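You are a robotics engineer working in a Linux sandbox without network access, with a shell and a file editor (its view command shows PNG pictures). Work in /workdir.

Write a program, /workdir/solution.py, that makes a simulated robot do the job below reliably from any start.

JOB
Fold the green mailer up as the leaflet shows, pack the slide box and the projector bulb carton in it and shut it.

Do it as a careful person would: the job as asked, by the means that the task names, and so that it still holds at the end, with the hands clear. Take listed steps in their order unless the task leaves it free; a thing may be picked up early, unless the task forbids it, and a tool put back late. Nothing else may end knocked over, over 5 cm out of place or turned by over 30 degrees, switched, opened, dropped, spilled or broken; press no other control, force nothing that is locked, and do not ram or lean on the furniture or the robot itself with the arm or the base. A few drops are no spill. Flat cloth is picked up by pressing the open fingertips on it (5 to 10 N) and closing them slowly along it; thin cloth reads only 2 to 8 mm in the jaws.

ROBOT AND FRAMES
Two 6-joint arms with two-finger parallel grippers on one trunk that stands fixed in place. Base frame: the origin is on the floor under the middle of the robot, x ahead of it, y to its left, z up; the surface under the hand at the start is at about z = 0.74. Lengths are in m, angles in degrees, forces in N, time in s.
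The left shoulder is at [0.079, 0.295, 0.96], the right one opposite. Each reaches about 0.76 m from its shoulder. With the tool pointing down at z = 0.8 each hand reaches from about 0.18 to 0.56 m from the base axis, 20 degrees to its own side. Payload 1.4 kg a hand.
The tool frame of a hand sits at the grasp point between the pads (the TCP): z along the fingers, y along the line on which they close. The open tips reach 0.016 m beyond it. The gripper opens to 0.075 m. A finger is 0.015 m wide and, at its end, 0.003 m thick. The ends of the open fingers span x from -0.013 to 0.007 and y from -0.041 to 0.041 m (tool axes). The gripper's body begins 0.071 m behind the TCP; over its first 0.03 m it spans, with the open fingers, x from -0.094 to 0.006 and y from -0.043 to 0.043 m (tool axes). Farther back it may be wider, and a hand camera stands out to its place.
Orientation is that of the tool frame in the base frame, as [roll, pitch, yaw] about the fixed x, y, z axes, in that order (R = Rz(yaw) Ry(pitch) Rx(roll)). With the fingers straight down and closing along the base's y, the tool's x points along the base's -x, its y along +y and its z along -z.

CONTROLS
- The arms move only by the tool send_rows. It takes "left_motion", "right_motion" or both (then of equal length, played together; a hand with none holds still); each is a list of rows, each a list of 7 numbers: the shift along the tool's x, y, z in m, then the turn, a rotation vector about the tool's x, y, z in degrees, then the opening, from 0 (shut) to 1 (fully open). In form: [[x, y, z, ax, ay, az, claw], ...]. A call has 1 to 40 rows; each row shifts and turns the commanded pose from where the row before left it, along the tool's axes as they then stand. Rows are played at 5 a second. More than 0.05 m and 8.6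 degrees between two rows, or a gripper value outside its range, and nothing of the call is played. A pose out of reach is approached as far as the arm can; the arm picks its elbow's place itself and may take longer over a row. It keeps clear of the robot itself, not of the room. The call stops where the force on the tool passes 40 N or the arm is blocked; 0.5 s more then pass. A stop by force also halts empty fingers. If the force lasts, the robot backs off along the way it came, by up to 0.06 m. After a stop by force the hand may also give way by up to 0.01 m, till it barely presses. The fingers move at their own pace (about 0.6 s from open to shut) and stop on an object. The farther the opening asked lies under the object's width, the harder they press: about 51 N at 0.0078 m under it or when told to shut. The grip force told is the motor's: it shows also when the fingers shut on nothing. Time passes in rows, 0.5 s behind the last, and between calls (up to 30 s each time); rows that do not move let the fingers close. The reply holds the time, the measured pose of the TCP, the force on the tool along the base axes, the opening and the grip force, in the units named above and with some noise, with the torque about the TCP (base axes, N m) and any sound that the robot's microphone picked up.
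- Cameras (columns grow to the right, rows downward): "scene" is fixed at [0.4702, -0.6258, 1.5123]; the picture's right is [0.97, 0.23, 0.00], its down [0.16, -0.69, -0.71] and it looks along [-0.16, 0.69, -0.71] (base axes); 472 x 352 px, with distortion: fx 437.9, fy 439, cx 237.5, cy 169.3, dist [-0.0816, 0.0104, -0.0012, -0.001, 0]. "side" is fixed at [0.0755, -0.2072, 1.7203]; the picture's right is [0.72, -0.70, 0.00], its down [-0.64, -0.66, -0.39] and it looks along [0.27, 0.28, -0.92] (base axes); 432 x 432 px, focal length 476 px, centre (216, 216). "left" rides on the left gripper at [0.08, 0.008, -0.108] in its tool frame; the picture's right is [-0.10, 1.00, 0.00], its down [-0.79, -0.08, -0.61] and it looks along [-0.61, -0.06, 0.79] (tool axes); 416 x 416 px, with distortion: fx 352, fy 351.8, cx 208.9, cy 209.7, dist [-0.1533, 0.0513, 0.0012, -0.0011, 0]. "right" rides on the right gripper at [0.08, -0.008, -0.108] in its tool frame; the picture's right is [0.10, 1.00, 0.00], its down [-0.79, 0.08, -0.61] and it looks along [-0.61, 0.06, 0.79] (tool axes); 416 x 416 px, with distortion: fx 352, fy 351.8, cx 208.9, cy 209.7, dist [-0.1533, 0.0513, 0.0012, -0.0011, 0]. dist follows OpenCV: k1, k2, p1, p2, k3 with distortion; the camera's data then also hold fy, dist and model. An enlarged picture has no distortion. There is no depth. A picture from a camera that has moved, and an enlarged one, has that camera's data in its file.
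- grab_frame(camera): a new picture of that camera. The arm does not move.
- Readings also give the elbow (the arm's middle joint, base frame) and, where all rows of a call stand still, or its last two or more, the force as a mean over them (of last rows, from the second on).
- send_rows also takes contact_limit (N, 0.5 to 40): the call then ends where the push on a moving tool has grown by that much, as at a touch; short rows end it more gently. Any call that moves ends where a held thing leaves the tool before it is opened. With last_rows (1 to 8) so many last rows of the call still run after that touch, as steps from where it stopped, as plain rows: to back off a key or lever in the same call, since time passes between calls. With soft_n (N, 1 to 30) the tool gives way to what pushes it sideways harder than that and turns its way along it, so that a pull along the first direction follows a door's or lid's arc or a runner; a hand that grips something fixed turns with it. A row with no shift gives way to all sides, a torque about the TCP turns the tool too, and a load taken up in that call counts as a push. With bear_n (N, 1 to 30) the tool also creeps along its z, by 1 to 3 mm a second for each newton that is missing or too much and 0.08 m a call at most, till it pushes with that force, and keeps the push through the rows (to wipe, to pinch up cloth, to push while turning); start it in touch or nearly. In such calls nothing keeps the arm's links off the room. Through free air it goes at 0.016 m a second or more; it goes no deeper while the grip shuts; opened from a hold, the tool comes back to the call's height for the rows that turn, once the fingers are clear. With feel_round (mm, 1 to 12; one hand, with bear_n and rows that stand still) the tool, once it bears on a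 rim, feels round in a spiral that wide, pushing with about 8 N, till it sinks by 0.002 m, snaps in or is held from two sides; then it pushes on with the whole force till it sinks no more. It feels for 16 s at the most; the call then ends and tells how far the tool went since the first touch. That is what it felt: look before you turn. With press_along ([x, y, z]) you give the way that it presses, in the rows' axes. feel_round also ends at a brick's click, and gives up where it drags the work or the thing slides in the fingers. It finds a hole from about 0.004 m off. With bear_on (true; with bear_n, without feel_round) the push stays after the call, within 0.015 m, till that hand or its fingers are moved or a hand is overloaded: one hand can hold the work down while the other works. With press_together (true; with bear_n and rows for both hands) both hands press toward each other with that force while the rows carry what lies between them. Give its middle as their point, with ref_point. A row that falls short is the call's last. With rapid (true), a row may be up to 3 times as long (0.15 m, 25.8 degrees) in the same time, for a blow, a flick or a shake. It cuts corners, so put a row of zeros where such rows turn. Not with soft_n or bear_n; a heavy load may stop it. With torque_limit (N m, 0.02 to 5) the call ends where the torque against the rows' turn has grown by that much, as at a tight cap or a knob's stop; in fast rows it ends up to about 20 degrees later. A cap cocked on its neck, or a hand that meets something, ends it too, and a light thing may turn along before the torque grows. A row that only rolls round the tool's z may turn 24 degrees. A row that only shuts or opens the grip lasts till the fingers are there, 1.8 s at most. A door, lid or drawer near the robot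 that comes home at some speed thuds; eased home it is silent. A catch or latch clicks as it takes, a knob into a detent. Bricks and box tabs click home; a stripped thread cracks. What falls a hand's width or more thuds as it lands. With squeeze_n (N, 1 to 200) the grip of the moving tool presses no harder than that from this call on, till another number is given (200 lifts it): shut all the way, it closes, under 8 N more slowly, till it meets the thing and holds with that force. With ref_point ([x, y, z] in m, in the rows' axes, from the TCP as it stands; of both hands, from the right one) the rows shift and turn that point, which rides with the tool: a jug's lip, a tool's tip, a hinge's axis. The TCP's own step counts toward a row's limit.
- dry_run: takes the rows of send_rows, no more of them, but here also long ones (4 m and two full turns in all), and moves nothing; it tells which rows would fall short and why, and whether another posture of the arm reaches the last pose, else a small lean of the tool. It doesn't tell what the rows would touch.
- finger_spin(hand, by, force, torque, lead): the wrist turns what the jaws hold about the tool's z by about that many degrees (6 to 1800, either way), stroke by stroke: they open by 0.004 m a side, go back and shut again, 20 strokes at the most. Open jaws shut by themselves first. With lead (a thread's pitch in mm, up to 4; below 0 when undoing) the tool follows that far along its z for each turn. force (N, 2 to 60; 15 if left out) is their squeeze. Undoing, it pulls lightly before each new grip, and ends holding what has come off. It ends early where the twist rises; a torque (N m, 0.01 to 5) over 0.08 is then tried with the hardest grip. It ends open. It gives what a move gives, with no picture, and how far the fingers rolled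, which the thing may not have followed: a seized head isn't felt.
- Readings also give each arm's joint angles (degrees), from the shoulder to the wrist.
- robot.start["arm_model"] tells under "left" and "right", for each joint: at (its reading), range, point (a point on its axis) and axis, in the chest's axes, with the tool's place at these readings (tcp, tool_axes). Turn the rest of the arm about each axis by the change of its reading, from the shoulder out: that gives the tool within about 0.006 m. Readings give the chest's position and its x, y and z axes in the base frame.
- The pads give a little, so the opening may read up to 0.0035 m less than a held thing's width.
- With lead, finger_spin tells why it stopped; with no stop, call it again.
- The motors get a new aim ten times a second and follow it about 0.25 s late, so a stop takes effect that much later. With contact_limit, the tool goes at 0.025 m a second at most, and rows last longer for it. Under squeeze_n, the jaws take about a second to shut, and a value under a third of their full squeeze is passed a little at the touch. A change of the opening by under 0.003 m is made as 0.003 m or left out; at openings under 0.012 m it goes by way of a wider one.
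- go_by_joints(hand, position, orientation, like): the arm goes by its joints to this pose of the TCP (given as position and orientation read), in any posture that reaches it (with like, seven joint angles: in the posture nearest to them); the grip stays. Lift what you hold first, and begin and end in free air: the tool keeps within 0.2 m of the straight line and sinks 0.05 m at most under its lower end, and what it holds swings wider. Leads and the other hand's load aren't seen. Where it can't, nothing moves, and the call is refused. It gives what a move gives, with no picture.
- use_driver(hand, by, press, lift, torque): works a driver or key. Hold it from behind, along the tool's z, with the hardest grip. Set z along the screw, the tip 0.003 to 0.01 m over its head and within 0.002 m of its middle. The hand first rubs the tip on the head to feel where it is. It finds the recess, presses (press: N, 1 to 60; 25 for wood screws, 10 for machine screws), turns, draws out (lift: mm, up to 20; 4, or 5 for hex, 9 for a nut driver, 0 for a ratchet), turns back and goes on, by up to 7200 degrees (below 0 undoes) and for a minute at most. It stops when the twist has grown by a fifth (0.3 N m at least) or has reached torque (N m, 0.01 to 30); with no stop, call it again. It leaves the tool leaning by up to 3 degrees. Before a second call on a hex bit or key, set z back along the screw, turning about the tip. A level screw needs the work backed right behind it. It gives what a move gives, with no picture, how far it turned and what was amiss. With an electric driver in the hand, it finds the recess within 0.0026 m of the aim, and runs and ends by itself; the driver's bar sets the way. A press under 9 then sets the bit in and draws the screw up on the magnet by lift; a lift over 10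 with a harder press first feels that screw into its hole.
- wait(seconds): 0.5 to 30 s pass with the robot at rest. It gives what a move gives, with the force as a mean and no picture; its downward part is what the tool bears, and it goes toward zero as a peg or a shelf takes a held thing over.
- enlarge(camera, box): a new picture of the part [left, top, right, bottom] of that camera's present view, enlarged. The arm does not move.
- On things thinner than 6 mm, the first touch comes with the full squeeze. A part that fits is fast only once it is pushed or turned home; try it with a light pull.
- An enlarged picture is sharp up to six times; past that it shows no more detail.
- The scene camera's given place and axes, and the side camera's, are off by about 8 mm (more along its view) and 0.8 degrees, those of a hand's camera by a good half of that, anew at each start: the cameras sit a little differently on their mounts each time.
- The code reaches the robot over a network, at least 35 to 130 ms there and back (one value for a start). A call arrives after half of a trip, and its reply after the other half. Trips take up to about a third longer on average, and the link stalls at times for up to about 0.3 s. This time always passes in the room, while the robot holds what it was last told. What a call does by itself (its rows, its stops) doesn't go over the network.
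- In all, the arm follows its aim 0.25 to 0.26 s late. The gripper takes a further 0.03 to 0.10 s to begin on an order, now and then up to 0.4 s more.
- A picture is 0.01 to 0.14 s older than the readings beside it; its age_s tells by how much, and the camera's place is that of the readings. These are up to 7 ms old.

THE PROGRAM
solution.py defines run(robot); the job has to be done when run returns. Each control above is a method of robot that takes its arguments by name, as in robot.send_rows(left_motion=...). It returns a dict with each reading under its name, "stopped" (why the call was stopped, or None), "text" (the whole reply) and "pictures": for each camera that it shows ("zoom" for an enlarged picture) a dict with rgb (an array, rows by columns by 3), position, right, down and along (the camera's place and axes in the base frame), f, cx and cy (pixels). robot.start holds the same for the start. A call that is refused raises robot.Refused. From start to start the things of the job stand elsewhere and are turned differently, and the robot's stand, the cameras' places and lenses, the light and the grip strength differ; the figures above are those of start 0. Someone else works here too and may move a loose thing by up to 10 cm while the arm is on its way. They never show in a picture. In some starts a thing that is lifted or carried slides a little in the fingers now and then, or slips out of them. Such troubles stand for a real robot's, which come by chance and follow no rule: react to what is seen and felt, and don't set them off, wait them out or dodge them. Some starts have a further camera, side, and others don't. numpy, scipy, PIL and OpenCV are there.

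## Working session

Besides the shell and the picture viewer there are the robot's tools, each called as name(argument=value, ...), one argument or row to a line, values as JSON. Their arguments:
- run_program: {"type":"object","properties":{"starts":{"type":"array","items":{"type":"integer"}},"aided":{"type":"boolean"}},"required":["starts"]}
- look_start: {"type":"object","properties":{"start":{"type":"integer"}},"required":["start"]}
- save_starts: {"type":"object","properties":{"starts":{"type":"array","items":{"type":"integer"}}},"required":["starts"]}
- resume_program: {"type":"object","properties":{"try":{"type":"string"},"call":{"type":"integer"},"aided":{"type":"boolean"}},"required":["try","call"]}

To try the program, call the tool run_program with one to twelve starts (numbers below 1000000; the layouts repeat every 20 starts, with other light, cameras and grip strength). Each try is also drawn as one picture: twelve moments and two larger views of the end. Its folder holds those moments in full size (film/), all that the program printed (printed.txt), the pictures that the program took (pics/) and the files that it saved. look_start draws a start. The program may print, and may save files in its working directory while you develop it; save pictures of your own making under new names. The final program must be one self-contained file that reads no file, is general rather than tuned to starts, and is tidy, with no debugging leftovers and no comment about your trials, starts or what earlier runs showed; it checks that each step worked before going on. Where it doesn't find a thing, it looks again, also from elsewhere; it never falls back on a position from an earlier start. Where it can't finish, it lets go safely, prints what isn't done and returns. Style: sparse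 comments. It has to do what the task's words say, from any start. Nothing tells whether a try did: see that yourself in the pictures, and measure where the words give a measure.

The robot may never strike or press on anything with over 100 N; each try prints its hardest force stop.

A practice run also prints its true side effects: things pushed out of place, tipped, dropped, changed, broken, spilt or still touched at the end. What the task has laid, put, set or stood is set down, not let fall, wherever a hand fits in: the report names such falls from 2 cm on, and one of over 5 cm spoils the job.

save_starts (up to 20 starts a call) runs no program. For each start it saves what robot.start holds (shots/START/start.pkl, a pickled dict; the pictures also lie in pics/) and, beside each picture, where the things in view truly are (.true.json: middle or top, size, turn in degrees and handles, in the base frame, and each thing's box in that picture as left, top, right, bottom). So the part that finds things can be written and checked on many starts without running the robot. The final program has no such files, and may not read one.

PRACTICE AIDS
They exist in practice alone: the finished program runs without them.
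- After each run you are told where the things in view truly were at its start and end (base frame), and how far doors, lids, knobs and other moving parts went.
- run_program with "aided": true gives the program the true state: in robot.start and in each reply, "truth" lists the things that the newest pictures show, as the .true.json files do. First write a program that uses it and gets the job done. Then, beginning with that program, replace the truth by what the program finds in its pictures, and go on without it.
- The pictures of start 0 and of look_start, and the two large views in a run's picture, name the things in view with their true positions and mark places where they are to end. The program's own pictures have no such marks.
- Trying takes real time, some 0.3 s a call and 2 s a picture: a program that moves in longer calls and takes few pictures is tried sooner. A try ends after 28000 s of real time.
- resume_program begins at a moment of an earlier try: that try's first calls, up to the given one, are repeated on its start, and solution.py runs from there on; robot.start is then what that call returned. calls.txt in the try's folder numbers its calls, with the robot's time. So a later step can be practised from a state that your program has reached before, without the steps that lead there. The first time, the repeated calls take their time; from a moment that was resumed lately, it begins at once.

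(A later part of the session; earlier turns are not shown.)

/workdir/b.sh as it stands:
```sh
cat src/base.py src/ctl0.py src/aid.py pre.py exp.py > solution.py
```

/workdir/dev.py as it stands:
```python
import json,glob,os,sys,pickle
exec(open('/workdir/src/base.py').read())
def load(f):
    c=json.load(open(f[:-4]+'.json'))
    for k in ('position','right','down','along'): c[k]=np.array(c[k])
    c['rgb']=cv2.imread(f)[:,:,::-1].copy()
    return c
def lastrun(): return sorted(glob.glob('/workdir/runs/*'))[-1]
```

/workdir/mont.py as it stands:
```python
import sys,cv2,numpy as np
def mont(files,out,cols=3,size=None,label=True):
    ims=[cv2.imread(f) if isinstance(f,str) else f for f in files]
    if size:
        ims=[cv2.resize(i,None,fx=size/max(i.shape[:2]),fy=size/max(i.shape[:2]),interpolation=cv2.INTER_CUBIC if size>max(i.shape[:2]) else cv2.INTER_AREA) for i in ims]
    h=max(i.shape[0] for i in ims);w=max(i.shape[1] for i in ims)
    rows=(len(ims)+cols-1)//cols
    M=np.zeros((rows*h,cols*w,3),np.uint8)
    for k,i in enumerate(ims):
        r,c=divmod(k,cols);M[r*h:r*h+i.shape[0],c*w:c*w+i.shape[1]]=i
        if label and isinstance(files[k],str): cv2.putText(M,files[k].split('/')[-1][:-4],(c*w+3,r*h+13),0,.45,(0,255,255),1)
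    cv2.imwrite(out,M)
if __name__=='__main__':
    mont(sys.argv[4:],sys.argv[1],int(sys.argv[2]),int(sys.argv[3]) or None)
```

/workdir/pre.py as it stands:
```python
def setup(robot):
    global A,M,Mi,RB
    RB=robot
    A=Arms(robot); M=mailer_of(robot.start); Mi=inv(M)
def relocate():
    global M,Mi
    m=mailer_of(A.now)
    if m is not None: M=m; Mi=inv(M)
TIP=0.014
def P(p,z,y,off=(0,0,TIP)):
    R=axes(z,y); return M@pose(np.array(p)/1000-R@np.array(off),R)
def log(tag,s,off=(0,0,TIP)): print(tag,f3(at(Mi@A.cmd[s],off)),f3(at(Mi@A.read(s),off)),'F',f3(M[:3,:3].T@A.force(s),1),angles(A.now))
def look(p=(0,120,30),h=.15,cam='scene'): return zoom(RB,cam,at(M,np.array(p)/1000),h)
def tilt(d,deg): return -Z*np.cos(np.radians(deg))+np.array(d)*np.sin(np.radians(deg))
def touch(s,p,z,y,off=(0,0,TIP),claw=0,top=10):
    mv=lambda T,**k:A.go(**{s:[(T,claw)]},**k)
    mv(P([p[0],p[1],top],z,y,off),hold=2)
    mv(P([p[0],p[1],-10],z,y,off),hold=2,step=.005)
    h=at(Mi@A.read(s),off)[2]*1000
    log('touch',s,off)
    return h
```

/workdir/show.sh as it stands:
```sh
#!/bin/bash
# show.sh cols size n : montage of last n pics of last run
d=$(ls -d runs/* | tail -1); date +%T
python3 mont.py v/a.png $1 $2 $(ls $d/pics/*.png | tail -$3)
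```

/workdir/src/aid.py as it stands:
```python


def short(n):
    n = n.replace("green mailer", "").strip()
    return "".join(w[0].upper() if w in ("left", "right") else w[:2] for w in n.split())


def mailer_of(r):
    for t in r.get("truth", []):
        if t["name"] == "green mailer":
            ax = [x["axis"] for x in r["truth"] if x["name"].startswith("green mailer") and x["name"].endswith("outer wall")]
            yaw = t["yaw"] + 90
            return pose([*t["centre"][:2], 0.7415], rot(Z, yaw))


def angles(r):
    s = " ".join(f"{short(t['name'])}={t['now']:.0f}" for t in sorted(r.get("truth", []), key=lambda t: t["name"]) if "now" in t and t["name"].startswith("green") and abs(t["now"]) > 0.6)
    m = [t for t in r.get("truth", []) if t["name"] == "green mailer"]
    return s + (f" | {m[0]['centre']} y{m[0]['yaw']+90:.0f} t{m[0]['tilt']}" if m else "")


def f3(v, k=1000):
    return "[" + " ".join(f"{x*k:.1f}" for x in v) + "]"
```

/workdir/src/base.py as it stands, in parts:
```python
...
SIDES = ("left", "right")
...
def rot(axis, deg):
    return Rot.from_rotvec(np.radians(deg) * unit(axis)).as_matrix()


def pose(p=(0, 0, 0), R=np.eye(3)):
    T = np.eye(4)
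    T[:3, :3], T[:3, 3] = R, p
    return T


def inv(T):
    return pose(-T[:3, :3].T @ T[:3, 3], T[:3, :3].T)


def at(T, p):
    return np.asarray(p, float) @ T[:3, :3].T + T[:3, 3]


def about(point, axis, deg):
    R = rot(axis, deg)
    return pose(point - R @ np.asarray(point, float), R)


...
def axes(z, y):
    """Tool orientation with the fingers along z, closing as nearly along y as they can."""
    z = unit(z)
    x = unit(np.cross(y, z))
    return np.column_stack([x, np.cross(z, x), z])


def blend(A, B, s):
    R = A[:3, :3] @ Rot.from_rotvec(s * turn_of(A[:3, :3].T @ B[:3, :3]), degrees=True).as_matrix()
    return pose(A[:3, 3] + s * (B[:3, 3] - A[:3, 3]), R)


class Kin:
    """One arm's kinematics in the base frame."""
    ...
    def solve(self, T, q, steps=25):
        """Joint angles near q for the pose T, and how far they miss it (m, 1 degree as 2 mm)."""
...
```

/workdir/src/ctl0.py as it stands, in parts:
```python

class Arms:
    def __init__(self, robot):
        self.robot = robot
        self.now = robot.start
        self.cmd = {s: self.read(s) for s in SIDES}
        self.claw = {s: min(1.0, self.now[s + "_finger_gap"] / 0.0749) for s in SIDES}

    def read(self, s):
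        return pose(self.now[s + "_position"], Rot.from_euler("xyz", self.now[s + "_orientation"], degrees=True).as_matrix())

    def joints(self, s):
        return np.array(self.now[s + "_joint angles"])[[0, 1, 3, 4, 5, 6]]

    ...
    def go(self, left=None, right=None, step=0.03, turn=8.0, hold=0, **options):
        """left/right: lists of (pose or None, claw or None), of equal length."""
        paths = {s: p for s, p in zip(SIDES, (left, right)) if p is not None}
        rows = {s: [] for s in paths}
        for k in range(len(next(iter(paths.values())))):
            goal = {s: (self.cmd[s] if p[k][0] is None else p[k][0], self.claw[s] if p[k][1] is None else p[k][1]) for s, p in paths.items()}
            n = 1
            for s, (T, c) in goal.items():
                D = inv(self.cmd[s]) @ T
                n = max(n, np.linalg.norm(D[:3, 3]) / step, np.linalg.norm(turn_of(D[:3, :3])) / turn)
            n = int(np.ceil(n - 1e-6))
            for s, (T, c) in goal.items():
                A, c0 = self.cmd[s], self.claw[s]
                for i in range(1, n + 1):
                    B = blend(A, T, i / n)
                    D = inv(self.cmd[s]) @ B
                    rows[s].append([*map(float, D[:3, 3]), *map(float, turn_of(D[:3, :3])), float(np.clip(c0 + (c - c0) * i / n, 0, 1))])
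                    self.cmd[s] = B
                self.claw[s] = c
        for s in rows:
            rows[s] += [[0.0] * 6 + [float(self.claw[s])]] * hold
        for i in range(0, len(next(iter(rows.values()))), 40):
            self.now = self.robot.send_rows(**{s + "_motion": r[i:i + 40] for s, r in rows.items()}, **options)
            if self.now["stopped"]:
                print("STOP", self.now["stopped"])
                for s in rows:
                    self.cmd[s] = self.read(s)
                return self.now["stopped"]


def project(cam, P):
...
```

```bash
cd /workdir; python3 - <<'E'
s=open('src/ctl0.py').read()
s=s.replace('''            if self.now["stopped"]:
                print("STOP"''','''            LOG.append(({s: self.cmd[s].copy() for s in SIDES}, {k: v for k, v in self.now.items() if k != "pictures"}))
            if "short" in self.now["text"]:
                print("SHORT", [l for l in self.now["text"].split("\\n") if "short" in l])
            if self.now["stopped"]:
                print("STOP"''').replace("class Arms:","LOG = []\n\n\nclass Arms:")
open('src/ctl0.py','w').write(s)
E
cat >> pre.py <<'E'
def ang(n): 
    v=[t['now'] for t in A.now['truth'] if t['name']=='green mailer '+n]
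    return v[0] if v else float('nan')
def run(robot):
    import pickle
    try: main(robot)
    finally: pickle.dump(LOG,open('log.pkl','wb'))
E
cat > exp.py <<'E'
def main(robot):
    setup(robot)
    zr=tilt(Y,35)
    z,y,claw,off=tilt(-Y,20),Y,.6,(0,.0225,TIP)
    A.go(left=[(P([25,235,120],z,y,off),claw)],right=[(P([0,-55,120],zr,Y),0)])
    A.go(right=[(P([0,-55,12],zr,Y),0)]); A.go(right=[(P([0,-55,2],zr,Y),0),(P([0,-65,-16],zr,Y),0)],step=.005,hold=2); log('hold','right')
    relocate()
    mv=lambda ps,**k:A.go(left=[(P(p,z,y,off),claw) for p in ps],**k)
    def arc(r,a): return [25,78+r*np.cos(np.radians(a)),5+r*np.sin(np.radians(a))]
    for dz in (-3,-5,-2):
        h=touch('left',[25,228],z,y,off,claw)
        mv([[25,228,h+dz]]); mv([[25,200,h+dz]],step=.005); log('in','left',off)
        robot.enlarge(camera='left',box=[220,110,320,210])
        mv([arc(122,10)],step=.006); log('up','left',off)
        robot.enlarge(camera='left',box=[220,110,320,210])
        if ang('left outer wall')>2: break
        mv([[25,228,30]])
    else: return
    for r,a in ((118,20),(112,30),(106,40),(98,50),(88,60)):
        mv([arc(r,a)],step=.006); log(f'a{a}','left',off)
        if ang('left outer wall')<2: return
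    robot.enlarge(camera='left',box=[220,110,320,210])
    look((0,120,50),.15,'side')
    mv([arc(90,45),arc(90,35),arc(100,25)],step=.006); log('back','left',off)
    mv([[25,190,20]]); log('back','left',off)
    A.now=robot.wait(seconds=5); log('5s','left',off)
    look((0,120,50),.15,'side')
    z=tilt(-Y,60);claw=0;off=(0,0,TIP)
    mv([[25,190,20]]); 
    for a in (50,70,90,110,130):
        mv([arc(50,a-10),arc(50,a)],step=.008); log(f'b{a}','left',off)
        if ang('left outer wall')<2: return
        mv([arc(50,a-20),[25,140,20]],step=.01); log(f'  rel','left',off)
    A.now=robot.wait(seconds=10); log('10s','left',off)
    look((0,120,50),.15,'side')
E
sh b.sh
```

```text
(no output)
```

run_program(
  starts=[18],
  aided=true,
)

```text
start 18: the program ran to its end; ended at 19 s after 12 calls; force stops 0; side effects: ml box is still touched; picture: runs/009_start18/film.png
truly, at the start (base frame, m): green mailer middle [0.336, -0.103, 0.741], turned -91.0 degrees; slide box middle [0.49, 0.253, 0.749], turned -8.0 degrees; green mailer inside top [0.34, -0.103, 0.743], turned -91.0 degrees; projector bulb carton middle [0.543, -0.367, 0.749], turned -74.0 degrees; pump strainer middle [0.375, 0.65, 0.904], turned -90.0 degrees; pump housing middle [0.384, 0.642, 0.869], turned -90.0 degrees; pump gasket middle [0.375, 0.65, 0.841], turned -90.0 degrees; scrap tray middle [0.45, 0.415, 0.754], turned -90.0 degrees; worn impeller middle [0.27, 0.46, 0.753], turned -90.0 degrees; pump motor middle [0.375, 0.65, 0.828], turned -90.0 degrees; knurled panel nut middle [0.26, -0.551, 0.755], turned -90.0 degrees; knurled panel nut middle [0.26, -0.609, 0.755], turned -90.0 degrees; cartridge fuse middle [0.321, -0.58, 0.761], turned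 -90.0 degrees; cartridge fuse middle [0.369, -0.58, 0.761], turned -90.0 degrees; fuse parts board middle [0.35, -0.58, 0.752], turned -90.0 degrees; main plug middle [0.44, -0.58, 0.772], turned -90.0 degrees
truly, at the end (base frame, m): green mailer middle [0.336, -0.103, 0.741], turned -91.0 degrees; slide box middle [0.49, 0.253, 0.749], turned -8.0 degrees; green mailer inside top [0.34, -0.103, 0.743], turned -91.0 degrees; projector bulb carton middle [0.543, -0.367, 0.749], turned -74.0 degrees; green mailer right outer wall middle [0.334, -0.219, 0.742], turned to 0.0 degrees (shut 90.0, open 0.0); green mailer left wall top middle [0.339, 0.049, 0.742], turned to -0.4 degrees (shut 90.0, open 0.0); green mailer left inner wall middle [0.34, 0.084, 0.742], turned to -0.4 degrees (shut 90.0, open 0.0); green mailer right wall top middle [0.333, -0.255, 0.742], turned to -0.0 degrees (shut 90.0, open 0.0); green mailer right front ear middle [0.252, -0.204, 0.742], turned to 0.0 degrees (shut 90.0, open 0.0); green mailer right back ear middle [0.417, -0.207, 0.742], turned to 0.0 degrees (shut 90.0, open 0.0); green mailer left outer wall middle [0.338, 0.013, 0.742], turned to 0.4 degrees (shut 90.0, open 0.0); green mailer front wall middle [0.253, -0.101, 0.742], turned to 0.0 degrees (shut 90.0, open 0.0); green mailer back wall middle [0.42, -0.104, 0.742], turned to 0.0 degrees (shut 90.0, open 0.0); green mailer left back ear middle [0.421, -0.002, 0.742], turned to -0.0 degrees (shut 90.0, open 0.0); green mailer right inner wall middle [0.333, -0.29, 0.742], turned to -0.0 degrees (shut 90.0, open 0.0); green mailer left front ear middle [0.255, 0.001, 0.742], turned to -0.0 degrees (shut 90.0, open 0.0)
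truly, parts that move: green mailer right outer wall turns from 90 (shut) to 0 (open) degrees: -0 at the start, -0 to -0 on the way, 0 at the end; green mailer left inner wall turns from 90 (shut) to 0 (open) degrees: -0 at the start, -0.4 to 7.3 on the way, -0.4 at the end; green mailer left wall top turns from 90 (shut) to 0 (open) degrees: -0 at the start, -0.4 to 7.8 on the way, -0.4 at the end; green mailer right wall top turns from 90 (shut) to 0 (open) degrees: -0 at the start, -0 to -0 on the way, -0 at the end; green mailer right front ear turns from 90 (shut) to 0 (open) degrees: -0 at the start, -0 to -0 on the way, 0 at the end; green mailer right back ear turns from 90 (shut) to 0 (open) degrees: 0 at the start, 0 to 0 on the way, 0 at the end; green mailer front wall turns from 90 (shut) to 0 (open) degrees: 0 at the start, 0 to 0 on the way, 0 at the end; green mailer back wall turns from 90 (shut) to 0 (open) degrees: -0 at the start, -0 to -0 on the way, 0 at the end
hold [-0.0 -65.0 -16.0] [1.2 -57.1 3.2] F [-2.1 -2.4 11.2]  | [0.336, -0.103, 0.741] y-1 t0
touch [25.0 228.0 -10.0] [26.1 228.7 4.0] F [-1.1 1.5 8.6]  | [0.336, -0.103, 0.741] y-1 t0
in [25.0 200.0 1.0] [25.0 211.3 4.5] F [-2.7 4.4 3.5]  | [0.336, -0.103, 0.741] y-1 t0
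up [25.0 198.1 26.2] [25.2 210.4 20.5] F [-0.2 2.8 -1.1] Linwa=2 Louwa=4 Lwato=2 | [0.336, -0.103, 0.741] y-1 t0
a20 [25.0 188.9 45.4] [25.2 205.8 38.5] F [0.1 2.9 -0.1] Linwa=7 Louwa=7 Lwato=8 | [0.336, -0.103, 0.741] y-1 t0
a30 [25.0 175.0 61.0] [25.5 179.5 56.5] F [-2.3 1.0 0.8]  | [0.336, -0.103, 0.741] y-1 t0
```

```bash
cd /workdir; ./show.sh 3 380 6
```

```text
20:11:52
```

View /workdir/v/a.png

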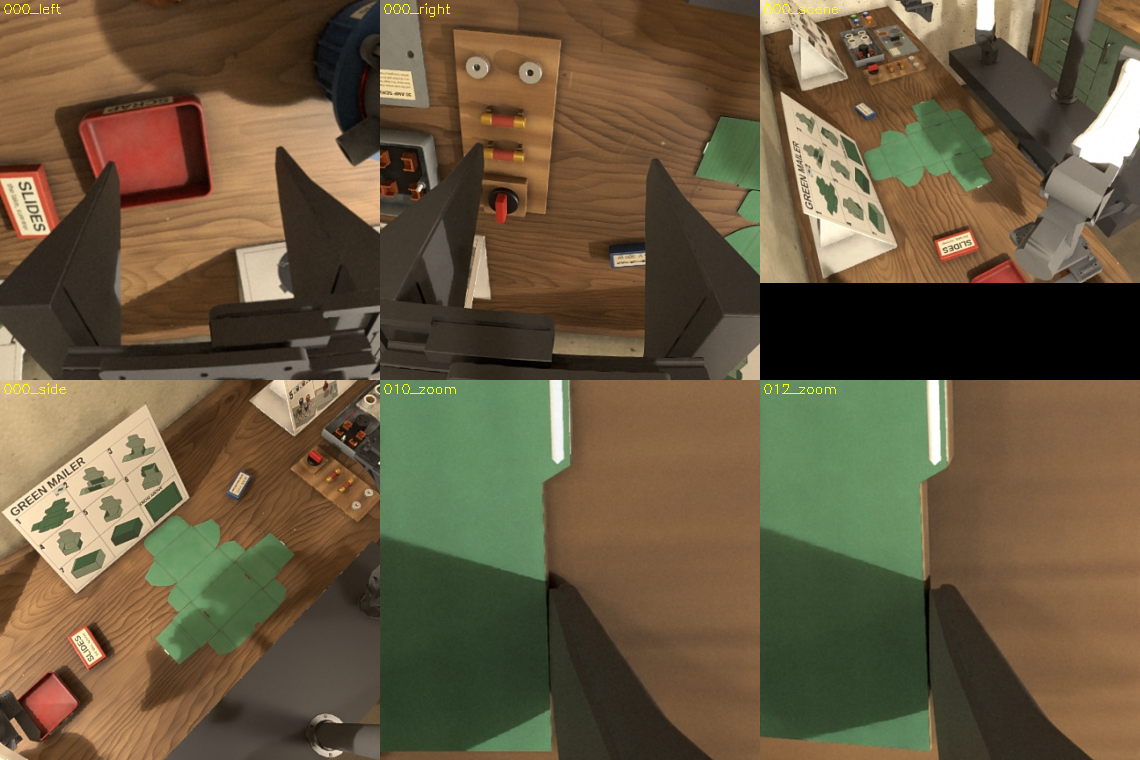

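```bash
cd /workdir; cat >> pre.py <<'E'
def PR(p,R,off): return M@pose(np.array(p)/1000-R@np.array(off),R)
E
cat > exp.py <<'E'
def main(robot):
    setup(robot)
    zr=tilt(Y,35)
    claw=.4; off=(-.008,.015,TIP)
    def ori(t,yaw,roll): return rot(Z,yaw)@axes(tilt(-Y,t),Y)@rot(Y,roll)
    R0=ori(20,-25,0)
    print('B',[ (ori(*a)@[.015,0,0]*1000).round(1) for a in ((20,-25,0),(20,-25,-35),(45,5,-35))])
    mv=lambda ps,**k:A.go(left=[(PR(p,R,off),claw) for p,R in ps],**k)
    A.go(left=[(PR([25,228,100],R0,off),claw)],right=[(P([0,-55,120],zr,Y),0)])
    A.go(right=[(P([0,-55,12],zr,Y),0)]); A.go(right=[(P([0,-55,2],zr,Y),0),(P([0,-65,-16],zr,Y),0)],step=.005,hold=2)
    relocate()
    def arc(r,a): return [25,78+r*np.cos(np.radians(a)),5+r*np.sin(np.radians(a))]
    mv([([25,228,12],R0)]);mv([([25,228,-10],R0)],step=.005,hold=2); h=at(Mi@A.read('left'),off)[2]*1000
    mv([([25,228,h-3],R0),([25,200,h-3],R0)],step=.005); log('in','left',off)
    zm=lambda:robot.enlarge(camera='left',box=[180,90,320,230])
    zm()
    mv([([25,200,h+20],R0)],step=.006); log('up','left',off)
    mv([([25,200,h+20],ori(20,-25,-35))],turn=5); log('roll','left',off); zm()
    R2=ori(45,5,-35)
    mv([([25,200,h+20],ori(20,5,-35)),([25,200,h+20],R2)],turn=5); log('yaw','left',off); zm()
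    for r,a in ((110,20),(100,30),(90,40),(80,50),(70,60)):
        mv([(arc(r,a),R2)],step=.006); log(f'a{a}','left',off)
        if ang('left outer wall')<2: return
    robot.grab_frame(camera='left')
    look((0,120,50),.15,'side')
    mv([([25,190,20],R2)]); log('back','left',off)
    A.now=robot.wait(seconds=5); log('5s','left',off)
    look((0,120,50),.15,'side')
    R=ori(60,0,0);claw=0;off=(0,0,TIP)
    mv([([25,190,20],R)]); 
    for a in (50,70,90,110,130):
        mv([(arc(50,a-10),R),(arc(50,a),R)],step=.008); log(f'b{a}','left',off)
        if ang('left outer wall')<2: return
        mv([(arc(50,a-20),R),([25,140,20],R)],step=.01); log(f'  rel','left',off)
    A.now=robot.wait(seconds=10); log('10s','left',off)
    look((0,120,50),.15,'side')
E
sh b.sh; cat > t1.py <<'E'
from dev import *
def tilt(d,deg): return -Z*np.cos(np.radians(deg))+np.array(d)*np.sin(np.radians(deg))
def ori(t,yaw,roll): return rot(Z,yaw)@axes(tilt(-Y,t),Y)@rot(Y,roll)
print('B',[ (ori(*a)@[.015,0,0]*1000).round(1) for a in ((20,-25,0),(20,-25,-35),(45,5,-35))])
E
python3 t1.py
```

```text
B [array([-13.6,   6.3,   0. ]), array([-12.4,   2.5,  -8.1]), array([-11.7,  -7.1,  -6.1])]
```

run_program(
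  starts=[18],
  aided=true,
)

```text
start 18: the program ran to its end; ended at 23 s after 14 calls; force stops 0; side effects: ml box is still touched; ml box left inner is still touched; picture: runs/010_start18/film.png
truly, at the start (base frame, m): green mailer middle [0.336, -0.103, 0.741], turned -91.0 degrees; slide box middle [0.49, 0.253, 0.749], turned -8.0 degrees; green mailer inside top [0.34, -0.103, 0.743], turned -91.0 degrees; projector bulb carton middle [0.543, -0.367, 0.749], turned -74.0 degrees; pump strainer middle [0.375, 0.65, 0.904], turned -90.0 degrees; pump housing middle [0.384, 0.642, 0.869], turned -90.0 degrees; pump gasket middle [0.375, 0.65, 0.841], turned -90.0 degrees; scrap tray middle [0.45, 0.415, 0.754], turned -90.0 degrees; worn impeller middle [0.27, 0.46, 0.753], turned -90.0 degrees; pump motor middle [0.375, 0.65, 0.828], turned -90.0 degrees; knurled panel nut middle [0.26, -0.551, 0.755], turned -90.0 degrees; knurled panel nut middle [0.26, -0.609, 0.755], turned -90.0 degrees; cartridge fuse middle [0.321, -0.58, 0.761], turned -90.0 degrees; cartridge fuse middle [0.369, -0.58, 0.761], turned -90.0 degrees; fuse parts board middle [0.35, -0.58, 0.752], turned -90.0 degrees; main plug middle [0.44, -0.58, 0.772], turned -90.0 degrees
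truly, at the end (base frame, m): green mailer middle [0.337, -0.103, 0.741], turned -92.0 degrees; slide box middle [0.49, 0.253, 0.749], turned -8.0 degrees; green mailer inside top [0.341, -0.103, 0.743], turned -92.0 degrees; projector bulb carton middle [0.543, -0.367, 0.749], turned -74.0 degrees; green mailer left inner wall middle [0.343, 0.082, 0.753], turned to 9.7 degrees (shut 90.0, open 0.0); green mailer right outer wall middle [0.334, -0.219, 0.741], turned to 0.0 degrees (shut 90.0, open 0.0); green mailer left wall top middle [0.342, 0.049, 0.742], turned to 9.4 degrees (shut 90.0, open 0.0); green mailer right wall top middle [0.333, -0.255, 0.741], turned to -0.0 degrees (shut 90.0, open 0.0); green mailer right front ear middle [0.252, -0.203, 0.742], turned to 0.0 degrees (shut 90.0, open 0.0); green mailer right back ear middle [0.417, -0.208, 0.741], turned to 0.0 degrees (shut 90.0, open 0.0); green mailer left outer wall middle [0.341, 0.013, 0.741], turned to -0.0 degrees (shut 90.0, open 0.0); green mailer front wall middle [0.254, -0.1, 0.741], turned to 0.0 degrees (shut 90.0, open 0.0); green mailer back wall middle [0.421, -0.106, 0.741], turned to 0.0 degrees (shut 90.0, open 0.0); green mailer right inner wall middle [0.332, -0.29, 0.742], turned to -0.0 degrees (shut 90.0, open 0.0); green mailer left back ear middle [0.423, -0.003, 0.742], turned to 0.0 degrees (shut 90.0, open 0.0); green mailer left front ear middle [0.258, 0.002, 0.742], turned to 0.0 degrees (shut 90.0, open 0.0)
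truly, parts that move: green mailer left inner wall turns from 90 (shut) to 0 (open) degrees: -0 at the start, -0 to 9.7 on the way, 9.7 at the end; green mailer right outer wall turns from 90 (shut) to 0 (open) degrees: -0 at the start, -0 to -0 on the way, 0 at the end; green mailer left wall top turns from 90 (shut) to 0 (open) degrees: -0 at the start, -0 to 9.4 on the way, 9.4 at the end; green mailer right wall top turns from 90 (shut) to 0 (open) degrees: -0 at the start, -0 to -0 on the way, -0 at the end; green mailer right front ear turns from 90 (shut) to 0 (open) degrees: -0 at the start, -0 to -0 on the way, 0 at the end; green mailer right back ear turns from 90 (shut) to 0 (open) degrees: 0 at the start, 0 to 0 on the way, 0 at the end; green mailer left outer wall turns from 90 (shut) to 0 (open) degrees: -0 at the start, -0 to 4 on the way, -0 at the end; green mailer front wall turns from 90 (shut) to 0 (open) degrees: 0 at the start, 0 to 0 on the way, 0 at the end
B [array([-13.6,   6.3,   0. ]), array([-12.4,   2.5,  -8.1]), array([-11.7,  -7.1,  -6.1])]
in [25.0 200.0 0.1] [24.6 210.0 3.7] F [-1.1 3.0 1.7]  | [0.336, -0.102, 0.741] y-1 t0
up [25.0 200.0 23.1] [24.7 210.2 18.6] F [0.8 2.2 -0.6] Linwa=2 Louwa=4 Lwato=2 | [0.336, -0.102, 0.741] y-1 t0
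roll [25.0 200.0 23.1] [22.8 210.6 17.0] F [1.9 2.0 -1.0] Linwa=2 Louwa=1 Lwato=2 | [0.336, -0.102, 0.741] y-1 t0
yaw [25.0 200.0 23.1] [23.8 214.4 17.7] F [-0.7 2.9 2.6] Linwa=2 Louwa=1 Lwato=2 | [0.337, -0.103, 0.741] y-2 t0
a20 [25.0 181.4 42.6] [24.5 211.6 24.6] F [0.1 6.9 -0.7] Linwa=4 Louwa=2 Lwato=4 | [0.337, -0.103, 0.741] y-2 t0
a30 [25.0 164.6 55.0] [25.7 208.1 30.8] F [-0.9 9.4 -0.2] Linwa=10 Lwato=9 | [0.337, -0.103, 0.741] y-2 t0
```

```bash
cd /workdir; ./show.sh 4 340 7
```

```text
20:15:08
```

View /workdir/v/a.png

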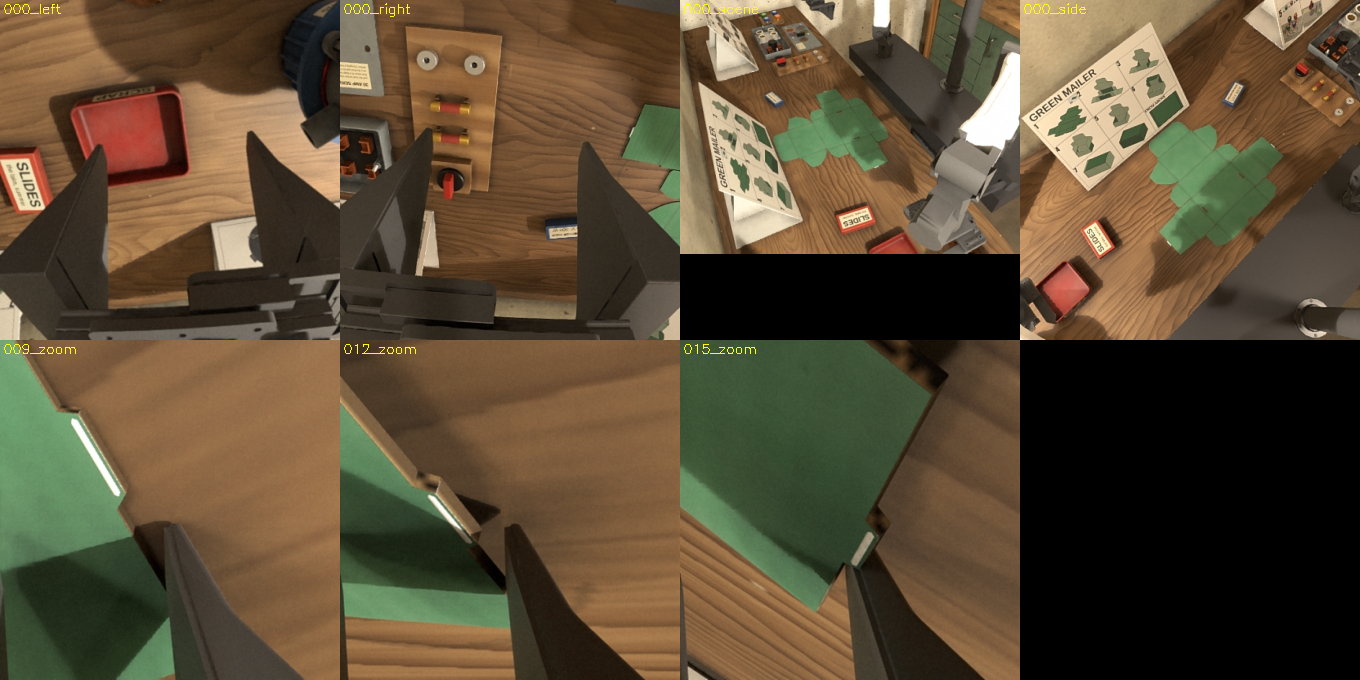

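```bash
cd /workdir
cat > exp.py <<'E'
def main(robot):
    setup(robot)
    rng=np.random.default_rng(1)
    ch=pose(robot.start['chest position'])
    park={'left':pose([0.28,0.42,0.98],axes(-Z,Y)),'right':pose([0.28,-0.42,0.98],axes(-Z,Y))}
    A.go(left=[(park['left'],1)],right=[(park['right'],1)])
    for s,sg in (('left',1),('right',-1)):
        K=Kin(robot.start['arm_model'][s],ch); n=0
        while n<26:
            t=rng.uniform(0,60); az=rng.uniform(-100,100)
            d=rot(Z,az)@(-sg*Y); R=axes(tilt(d,t),rot(Z,rng.uniform(-70,70))@Y)
            c=R@[-.61,-.06*sg,.79]
            if c[2]>-.6: continue
            aim=np.array([rng.uniform(-.02,.12),rng.uniform(-.1,.1),0])
            h=rng.uniform(.2,.3)
            cp=aim-c*h/-c[2]-R@[.79,.08*sg,.61]*0.06
            T=M@pose(cp-R@[.08,.008*sg,-.108],R)
            if T[2,3]<0.82 or T[0,3]>0.47 or T[0,3]<0.2 or at(T,[.08,0,-.108])[0]<0.15: continue
            q,e=K.solve(T,A.joints(s),60)
            if e>1e-3 or np.min(np.minimum(q-K.lo,K.hi-q))<8: continue
            qq=A.joints(s); ok=True
            for a in np.linspace(0,1,10):
                qq,e=K.solve(blend(A.cmd[s],T,a),qq); ok&=e<1e-3
            if not ok: continue
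            A.go(**{s:[(T,1)]},hold=2); r=robot.grab_frame(camera=s); LOG[-1][1]['pic']=(s,r['pictures'][s]); n+=1
        A.go(**{s:[(park[s],1)]})
    LOG.append(robot.start)
E
sh b.sh
cat > src/model.py <<'E'


def mm(*v):
    return np.array(v, float) / 1000


HALF = 0.0015


def blank():
    """The mailer's panels as name: (parent, hinge point, hinge axis, outline). Its x points to the lid, its y to the left."""
    def both(*half):
        return mm(*half, *[(u, -v) for u, v in half[::-1]])

    panels = {
        "base": (None, None, None, both((-51.7, 83.3), (51.7, 83.3))),
        "front": ("base", mm(-51.7, 0, 0), Y, both((-106.3, 0.1), (-109.2, 7.1), (-116.3, 10), (-116.3, 80), (-51.7, 80))),
        "back": ("base", mm(51.7, 0, 0), -Y, both((51.7, 80), (116.7, 80))),
        "lid": ("back", mm(116.7, 0, 0), -Y, both((116.7, 72), (216.5, 72))),
        "tuck": ("lid", mm(216.5, 0, 0), -Y, both((216.5, 67.5), (254.6, 67.5), (264.6, 64.8), (271.9, 57.5), (274.6, 47.5))),
    }
    ear = [(54.8, 80), (54.8, 123.6), (58.5, 127.2), (98.7, 127.2), (113, 101.7), (113.5, 80)]
    wing = [(119.5, 72), (122, 84.3), (126.8, 96.5), (134, 106.6), (145.4, 116.7), (161.6, 128), (190, 128), (208.5, 72)]
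    for side, s in (("left", 1), ("right", -1)):
        for name, parent, hinge, outline in (
                ("front ear", "front", 80, [(-u, v) for u, v in ear]),
                ("back ear", "back", 80, ear),
                ("wing", "lid", 72, wing),
                ("outer", "base", 83.3, [(-53, 83.3), (-53, 148.3), (53, 148.3), (53, 83.3)]),
                ("top", side + " outer", 148.3, [(-48.8, 148.3), (-48.7, 155.3), (48.7, 155.3), (48.8, 148.3)]),
                ("inner", side + " top", 155.3, [(-48.7, 155.3), (-46, 218.3), (46, 218.3), (48.7, 155.3)])):
            panels[side + " " + name] = (parent, mm(0, s * hinge, 0), s * X, mm(*outline) * [1, s])
    return panels


PANELS = blank()
CREASES = list(PANELS)[1:]


def panel_poses(frame, angle):
    out = {"base": frame}
    for name in CREASES:
        parent, point, axis, _ = PANELS[name]
        out[name] = out[parent] @ about(point, axis, angle[name]) if angle.get(name) else out[parent]
    return out
E
```

```text
(no output)
```

run_program(
  starts=[18,15],
  aided=true,
)

```text
start 18: the program ran to its end; ended at 157 s after 107 calls; force stops 0; side effects: none; picture: runs/011_start18/film.png
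truly, at the start (base frame, m): green mailer middle [0.336, -0.103, 0.741], turned -91.0 degrees; slide box middle [0.49, 0.253, 0.749], turned -8.0 degrees; green mailer inside top [0.34, -0.103, 0.743], turned -91.0 degrees; projector bulb carton middle [0.543, -0.367, 0.749], turned -74.0 degrees; pump strainer middle [0.375, 0.65, 0.904], turned -90.0 degrees; pump housing middle [0.384, 0.642, 0.869], turned -90.0 degrees; pump gasket middle [0.375, 0.65, 0.841], turned -90.0 degrees; scrap tray middle [0.45, 0.415, 0.754], turned -90.0 degrees; worn impeller middle [0.27, 0.46, 0.753], turned -90.0 degrees; pump motor middle [0.375, 0.65, 0.828], turned -90.0 degrees; knurled panel nut middle [0.26, -0.551, 0.755], turned -90.0 degrees; knurled panel nut middle [0.26, -0.609, 0.755], turned -90.0 degrees; cartridge fuse middle [0.321, -0.58, 0.761], turned -90.0 degrees; cartridge fuse middle [0.369, -0.58, 0.761], turned -90.0 degrees; fuse parts board middle [0.35, -0.58, 0.752], turned -90.0 degrees; main plug middle [0.44, -0.58, 0.772], turned -90.0 degrees
truly, at the end (base frame, m): green mailer middle [0.336, -0.103, 0.741], turned -91.0 degrees; slide box middle [0.49, 0.253, 0.749], turned -8.0 degrees; green mailer inside top [0.34, -0.103, 0.743], turned -91.0 degrees; projector bulb carton middle [0.543, -0.367, 0.749], turned -74.0 degrees; worn impeller middle [0.27, 0.46, 0.753], turned -90.0 degrees; knurled panel nut middle [0.26, -0.551, 0.755], turned -90.0 degrees; cartridge fuse middle [0.321, -0.58, 0.761], turned -90.0 degrees; green mailer right inner wall middle [0.333, -0.29, 0.741], turned to -0.0 degrees (shut 90.0, open 0.0); cartridge fuse middle [0.369, -0.58, 0.761], turned -90.0 degrees; scrap tray middle [0.45, 0.415,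 0.754], turned -90.0 degrees; knurled panel nut middle [0.26, -0.609, 0.755], turned -90.0 degrees; green mailer right wall top middle [0.333, -0.255, 0.741], turned to -0.0 degrees (shut 90.0, open 0.0); fuse parts board middle [0.35, -0.58, 0.752], turned -90.0 degrees; main plug middle [0.44, -0.58, 0.772], turned -90.0 degrees; green mailer right outer wall middle [0.334, -0.219, 0.741], turned to -0.0 degrees (shut 90.0, open 0.0); green mailer right front ear middle [0.252, -0.204, 0.741], turned to -0.0 degrees (shut 90.0, open 0.0)
truly, parts that move: green mailer right inner wall turns from 90 (shut) to 0 (open) degrees: -0 at the start, -0 to -0 on the way, -0 at the end; green mailer right wall top turns from 90 (shut) to 0 (open) degrees: -0 at the start, -0 to -0 on the way, -0 at the end; green mailer left outer wall turns from 90 (shut) to 0 (open) degrees: -0 at the start, -0 to -0 on the way, -0 at the end; green mailer left front ear turns from 90 (shut) to 0 (open) degrees: -0 at the start, -0 to -0 on the way, -0 at the end; green mailer front wall turns from 90 (shut) to 0 (open) degrees: 0 at the start, 0 to 0 on the way, 0 at the end; green mailer left wall top turns from 90 (shut) to 0 (open) degrees: -0 at the start, -0 to -0 on the way, -0 at the end; green mailer left back ear turns from 90 (shut) to 0 (open) degrees: 0 at the start, 0 to 0 on the way, 0 at the end; green mailer left inner wall turns from 90 (shut) to 0 (open) degrees: -0 at the start, -0 to -0 on the way, -0 at the end

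start 15: the program ran to its end; ended at 141 s after 107 calls; force stops 0; side effects: none; picture: runs/011_start15/film.png
truly, at the start (base frame, m): green mailer middle [0.316, 0.019, 0.741], turned -95.0 degrees; slide box middle [0.566, 0.312, 0.749], turned 92.0 degrees; green mailer inside top [0.32, 0.019, 0.743], turned -95.0 degrees; projector bulb carton middle [0.577, -0.217, 0.749], turned 15.0 degrees; knurled panel nut middle [0.31, -0.459, 0.755], turned -90.0 degrees; knurled panel nut middle [0.31, -0.401, 0.755], turned -90.0 degrees; cartridge fuse middle [0.371, -0.43, 0.761], turned -90.0 degrees; cartridge fuse middle [0.419, -0.43, 0.761], turned -90.0 degrees; fuse parts board middle [0.4, -0.43, 0.752], turned -90.0 degrees; main plug middle [0.49, -0.43, 0.772], turned -90.0 degrees; worn impeller middle [0.32, 0.61, 0.753], turned -90.0 degrees; panel cover middle [0.308, -0.68, 0.751], turned -90.0 degrees; green mailer right inner wall middle [0.3, -0.167, 0.741], turned to -0.0 degrees (shut 90.0, open 0.0); scrap tray middle [0.5, 0.565, 0.754], turned -90.0 degrees; fuse panel middle [0.475, -0.68, 0.763], turned -90.0 degrees; pump strainer middle [0.425, 0.8, 0.904], turned -90.0 degrees
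truly, at the end (base frame, m): green mailer middle [0.316, 0.019, 0.741], turned -95.0 degrees; slide box middle [0.566, 0.312, 0.749], turned 92.0 degrees; green mailer inside top [0.32, 0.019, 0.743], turned -95.0 degrees; projector bulb carton middle [0.577, -0.217, 0.749], turned 15.0 degrees; knurled panel nut middle [0.31, -0.401, 0.755], turned -90.0 degrees; knurled panel nut middle [0.31, -0.459, 0.755], turned -90.0 degrees; cartridge fuse middle [0.371, -0.43, 0.761], turned -90.0 degrees; cartridge fuse middle [0.419, -0.43, 0.761], turned -90.0 degrees; fuse parts board middle [0.4, -0.43, 0.752], turned -90.0 degrees; main plug middle [0.49, -0.43, 0.772], turned -90.0 degrees; worn impeller middle [0.32, 0.61, 0.753], turned -90.0 degrees; green mailer left inner wall middle [0.332, 0.205, 0.741], turned to -0.0 degrees (shut 90.0, open 0.0); panel cover middle [0.308, -0.68, 0.751], turned -90.0 degrees; green mailer left wall top middle [0.329, 0.171, 0.741], turned to -0.0 degrees (shut 90.0, open 0.0); green mailer right inner wall middle [0.3, -0.167, 0.741], turned to -0.0 degrees (shut 90.0, open 0.0); scrap tray middle [0.5, 0.565, 0.754], turned -90.0 degrees
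truly, parts that move: green mailer right inner wall turns from 90 (shut) to 0 (open) degrees: -0 at the start, -0 to -0 on the way, -0 at the end; green mailer left inner wall turns from 90 (shut) to 0 (open) degrees: -0 at the start, -0 to -0 on the way, -0 at the end; green mailer left wall top turns from 90 (shut) to 0 (open) degrees: -0 at the start, -0 to -0 on the way, -0 at the end; green mailer left front ear turns from 90 (shut) to 0 (open) degrees: -0 at the start, -0 to -0 on the way, -0 at the end; green mailer left outer wall turns from 90 (shut) to 0 (open) degrees: -0 at the start, -0 to -0 on the way, -0 at the end; green mailer front wall turns from 90 (shut) to 0 (open) degrees: 0 at the start, 0 to 0 on the way, 0 at the end; green mailer left back ear turns from 90 (shut) to 0 (open) degrees: 0 at the start, 0 to 0 on the way, 0 at the end; green mailer back wall turns from 90 (shut) to 0 (open) degrees: -0 at the start, -0 to -0 on the way, -0 at the end
```

```bash
cd /workdir; ls runs/011_start18 | head -20; cat > cal1.py <<'E'
from dev import *
exec(open('src/ctl0.py').read()); exec(open('src/model.py').read()); exec(open('src/aid.py').read())
from mont import mont
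def camT(c): return pose(c['position'],Rot.from_matrix(np.column_stack([c['right'],c['down'],c['along']])).as_matrix())
def withT(c,T): return dict(c,position=T[:3,3],right=T[:3,0],down=T[:3,1],along=T[:3,2])
def flat_edges(step=.004):
    pts=[];nr=[]
    polys=[(p[3]*1000).astype(np.float32) for p in PANELS.values()]
    for n,(_,_,_,o) in PANELS.items():
        sg=np.sign(cv2.contourArea(o.astype(np.float32),True))
        for a,b in zip(o,np.roll(o,-1,0)):
            L=np.linalg.norm(b-a)
            if L<.006: continue
            d=(b-a)/L; nn=sg*np.array([d[1],-d[0]])
            for t in np.linspace(.003,L-.003,max(1,int(L/step))):
                p=a+t*d
                if any(cv2.pointPolygonTest(q,tuple(map(float,(p+k*nn)*1000)),False)>=0 for q in polys for k in (.001,.004)): continue
                pts.append([*p,HALF]); nr.append([*nn,0])
    return np.array(pts),np.array(nr)
EP,EN=flat_edges()
def samp(im,uv): return cv2.remap(im,uv[...,0].astype(np.float32),uv[...,1].astype(np.float32),cv2.INTER_LINEAR,borderMode=cv2.BORDER_CONSTANT,borderValue=np.nan)
def dpose(x): return pose(x[:3]/1000,Rot.from_rotvec(x[3:],degrees=True).as_matrix())
def fit(c,M,hand):
    f=c['rgb'].astype(np.float32); lg=np.log(cv2.GaussianBlur(f,(0,0),.7)+8)
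    g=lg[...,1]-lg[...,0]
    gm=(g>.13).astype(np.float32); gm=gm*2-1; gm[hand]=0
    T=camT(c); best=(-1e9,)
    for roll in (-6,-3,0,3,6):
        Tr=T@pose(R=rot(Z,roll)); im=np.zeros((416+160,416+160),np.float32)
        for p in PANELS.values():
            o=p[3]; o=np.vstack([np.linspace(a,b,5) for a,b in zip(o,np.roll(o,-1,0))])
            cc=withT(c,Tr); cc.pop('dist')
            cv2.fillPoly(im,[np.round(project(cc,at(M,np.c_[o,o[:,0]*0]))+80).clip(-3000,3000).astype(np.int32)],1)
        sc=cv2.matchTemplate(im[::2,::2].copy(),gm[::2,::2].copy(),cv2.TM_CCORR); _,v,_,loc=cv2.minMaxLoc(sc)
        if v>best[0]: best=(v,roll,loc[0]*2-80,loc[1]*2-80)
    T=T@pose(R=rot(Z,best[1])@Rot.from_rotvec([-best[3]/380,best[2]/380,0]).as_matrix())
    gg=(f[...,1]-f[...,0])/cv2.GaussianBlur(f.mean(2)+10,(0,0),6); gg[hand]=np.nan
    P=at(M,EP); N=at(M,EP+EN*.001)
    for r in (20,14,8,5,3,3):
        cc=withT(c,T); uv=project(cc,P); tan=project(cc,at(M,EP+np.cross(Z,EN)*.001))-uv; n=tan[:,::-1]*[1,-1]; n/=np.linalg.norm(n,axis=1)[:,None]
        n*=np.sign(((project(cc,N)-uv)*n).sum(1))[:,None]
        s=np.arange(-r-2,r+2.01,.5); pr=samp(gg,uv[:,None]+s[None,:,None]*n[:,None])
        d=np.nan_to_num(pr[:,:-4]-pr[:,4:]); d*=(pr[:,:-4]>0.05)&(pr[:,4:]<0.1); k=d[:,1:-1].argmax(1)+1; i=np.arange(len(k))
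        d=np.nan_to_num(pr[:,:-4]-pr[:,4:])
        ok=(d[i,k]>.15)&(k>1)&(k<d.shape[1]-2)&((P-T[:3,3])@T[:3,2]>.05)
        off=s[k+2]+.5*np.clip(.5*(d[i,k-1]-d[i,k+1])/(d[i,k-1]-2*d[i,k]+d[i,k+1]-1e-9),-1,1)
        tg=uv+off[:,None]*n
        if ok.sum()<20: return None
        res=lambda x:((project(withT(c,T@dpose(x)),P[ok])-tg[ok])*n[ok]).sum(1)
        o=least_squares(res,np.zeros(6),loss='cauchy',f_scale=r/6); T=T@dpose(o.x)
    im=c['rgb'][:,:,::-1].copy()
    for p in project(withT(c,T),P): cv2.circle(im,tuple(np.clip(p,-99,999).round().astype(int).tolist()),1,(0,0,255),-1)
    return T,ok.sum(),np.median(np.abs(o.fun)),np.linalg.inv(o.jac.T@o.jac+1e-9*np.eye(6)),im,(P[ok],tg[ok],n[ok],o.fun,EP[ok],EN[ok])
if __name__=='__main__':
  for run in sys.argv[1:]:
    L=pickle.load(open(f'runs/{run}/log.pkl','rb')); st=L.pop(); M=mailer_of(st)
    out=[];ims=[]
    for s in SIDES:
        E=[(cmd,r) for cmd,r in L if r.get('pic',[0])[0]==s]
        stack=np.array([r['pic'][1]['rgb'].max(2) for _,r in E]); hand=cv2.dilate((np.percentile(stack,40,axis=0)<85).astype(np.uint8),np.ones((9,9)))>0
        for cmd,r in E:
            c=r['pic'][1]; o=fit(c,M,hand)
            if o is None: continue
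            T,n,med,cov,im,obs=o; ims.append(im)
            D=inv(camT(c))@T
            out.append((s,cmd[s],r,T,n,med,cov,obs))
    pickle.dump((st,out),open(f'v/cal_{run}.pkl','wb')); mont(ims[:24],'v/a.png',6,250)
    print(run,[(o[4],round(float(o[5]),2)) for o in out])
E
python3 cal1.py 011_start15 011_start18
```

```text
calls.txt
film
film.png
log.pkl
pics
printed.txt
solution.py
011_start15 [(np.int64(185), 0.17), (np.int64(106), 0.19), (np.int64(190), 0.19), (np.int64(183), 0.22), (np.int64(233), 0.15), (np.int64(141), 0.2), (np.int64(258), 0.16), (np.int64(256), 0.17), (np.int64(170), 0.19), (np.int64(180), 0.18), (np.int64(184), 0.18), (np.int64(137), 0.23), (np.int64(100), 0.21), (np.int64(100), 0.15), (np.int64(151), 0.17), (np.int64(162), 0.14), (np.int64(138), 0.15), (np.int64(240), 0.17), (np.int64(163), 0.17), (np.int64(153), 0.19), (np.int64(162), 0.2), (np.int64(125), 0.11), (np.int64(178), 0.21), (np.int64(171), 0.22), (np.int64(133), 0.2), (np.int64(223), 0.17), (np.int64(131), 0.13), (np.int64(159), 0.14), (np.int64(130), 0.2), (np.int64(151), 0.22), (np.int64(139), 0.13), (np.int64(217), 0.14), (np.int64(158), 0.12), (np.int64(225), 0.12), (np.int64(144), 0.13), (np.int64(288), 0.18), (np.int64(159), 0.15), (np.int64(206), 0.14), (np.int64(82), 0.13), (np.int64(176), 0.1), (np.int64(146), 0.18), (np.int64(108), 0.16), (np.int64(144), 0.14), (np.int64(148), 0.21), (np.int64(261), 0.15), (np.int64(201), 0.13), (np.int64(302), 0.13), (np.int64(170), 0.15), (np.int64(250), 0.14), (np.int64(130), 0.22), (np.int64(298), 0.15), (np.int64(177), 0.15)]
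011_start18 [(np.int64(204), 0.23), (np.int64(99), 0.19), (np.int64(219), 0.14), (np.int64(280), 0.17), (np.int64(255), 0.14), (np.int64(207), 0.17), (np.int64(210), 0.16), (np.int64(79), 0.26), (np.int64(107), 0.13), (np.int64(166), 0.16), (np.int64(175), 0.17), (np.int64(181), 0.16), (np.int64(119), 0.22), (np.int64(222), 0.15), (np.int64(179), 0.13), (np.int64(149), 0.13), (np.int64(294), 0.15), (np.int64(114), 0.16), (np.int64(190), 0.16), (np.int64(245), 0.17), (np.int64(218), 0.19), (np.int64(150), 0.12), (np.int64(138), 0.19), (np.int64(131), 0.15), (np.int64(169), 0.19), (np.int64(148), 0.15), (np.int64(145), 0.15), (np.int64(217), 0.13), (np.int64(236), 0.12), (np.int64(183), 0.13), (np.int64(315), 0.15), (np.int64(168), 0.13), (np.int64(256), 0.13), (np.int64(111), 0.19), (np.int64(216), 0.15), (np.int64(174), 0.14), (np.int64(242), 0.1), (np.int64(91), 0.11), (np.int64(147), 0.13), (np.int64(168), 0.19), (np.int64(189), 0.16), (np.int64(207), 0.11), (np.int64(249), 0.12), (np.int64(286), 0.15), (np.int64(100), 0.17), (np.int64(167), 0.16), (np.int64(298), 0.14), (np.int64(130), 0.11), (np.int64(147), 0.19), (np.int64(176), 0.14), (np.int64(138), 0.11), (np.int64(197), 0.15)]
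```

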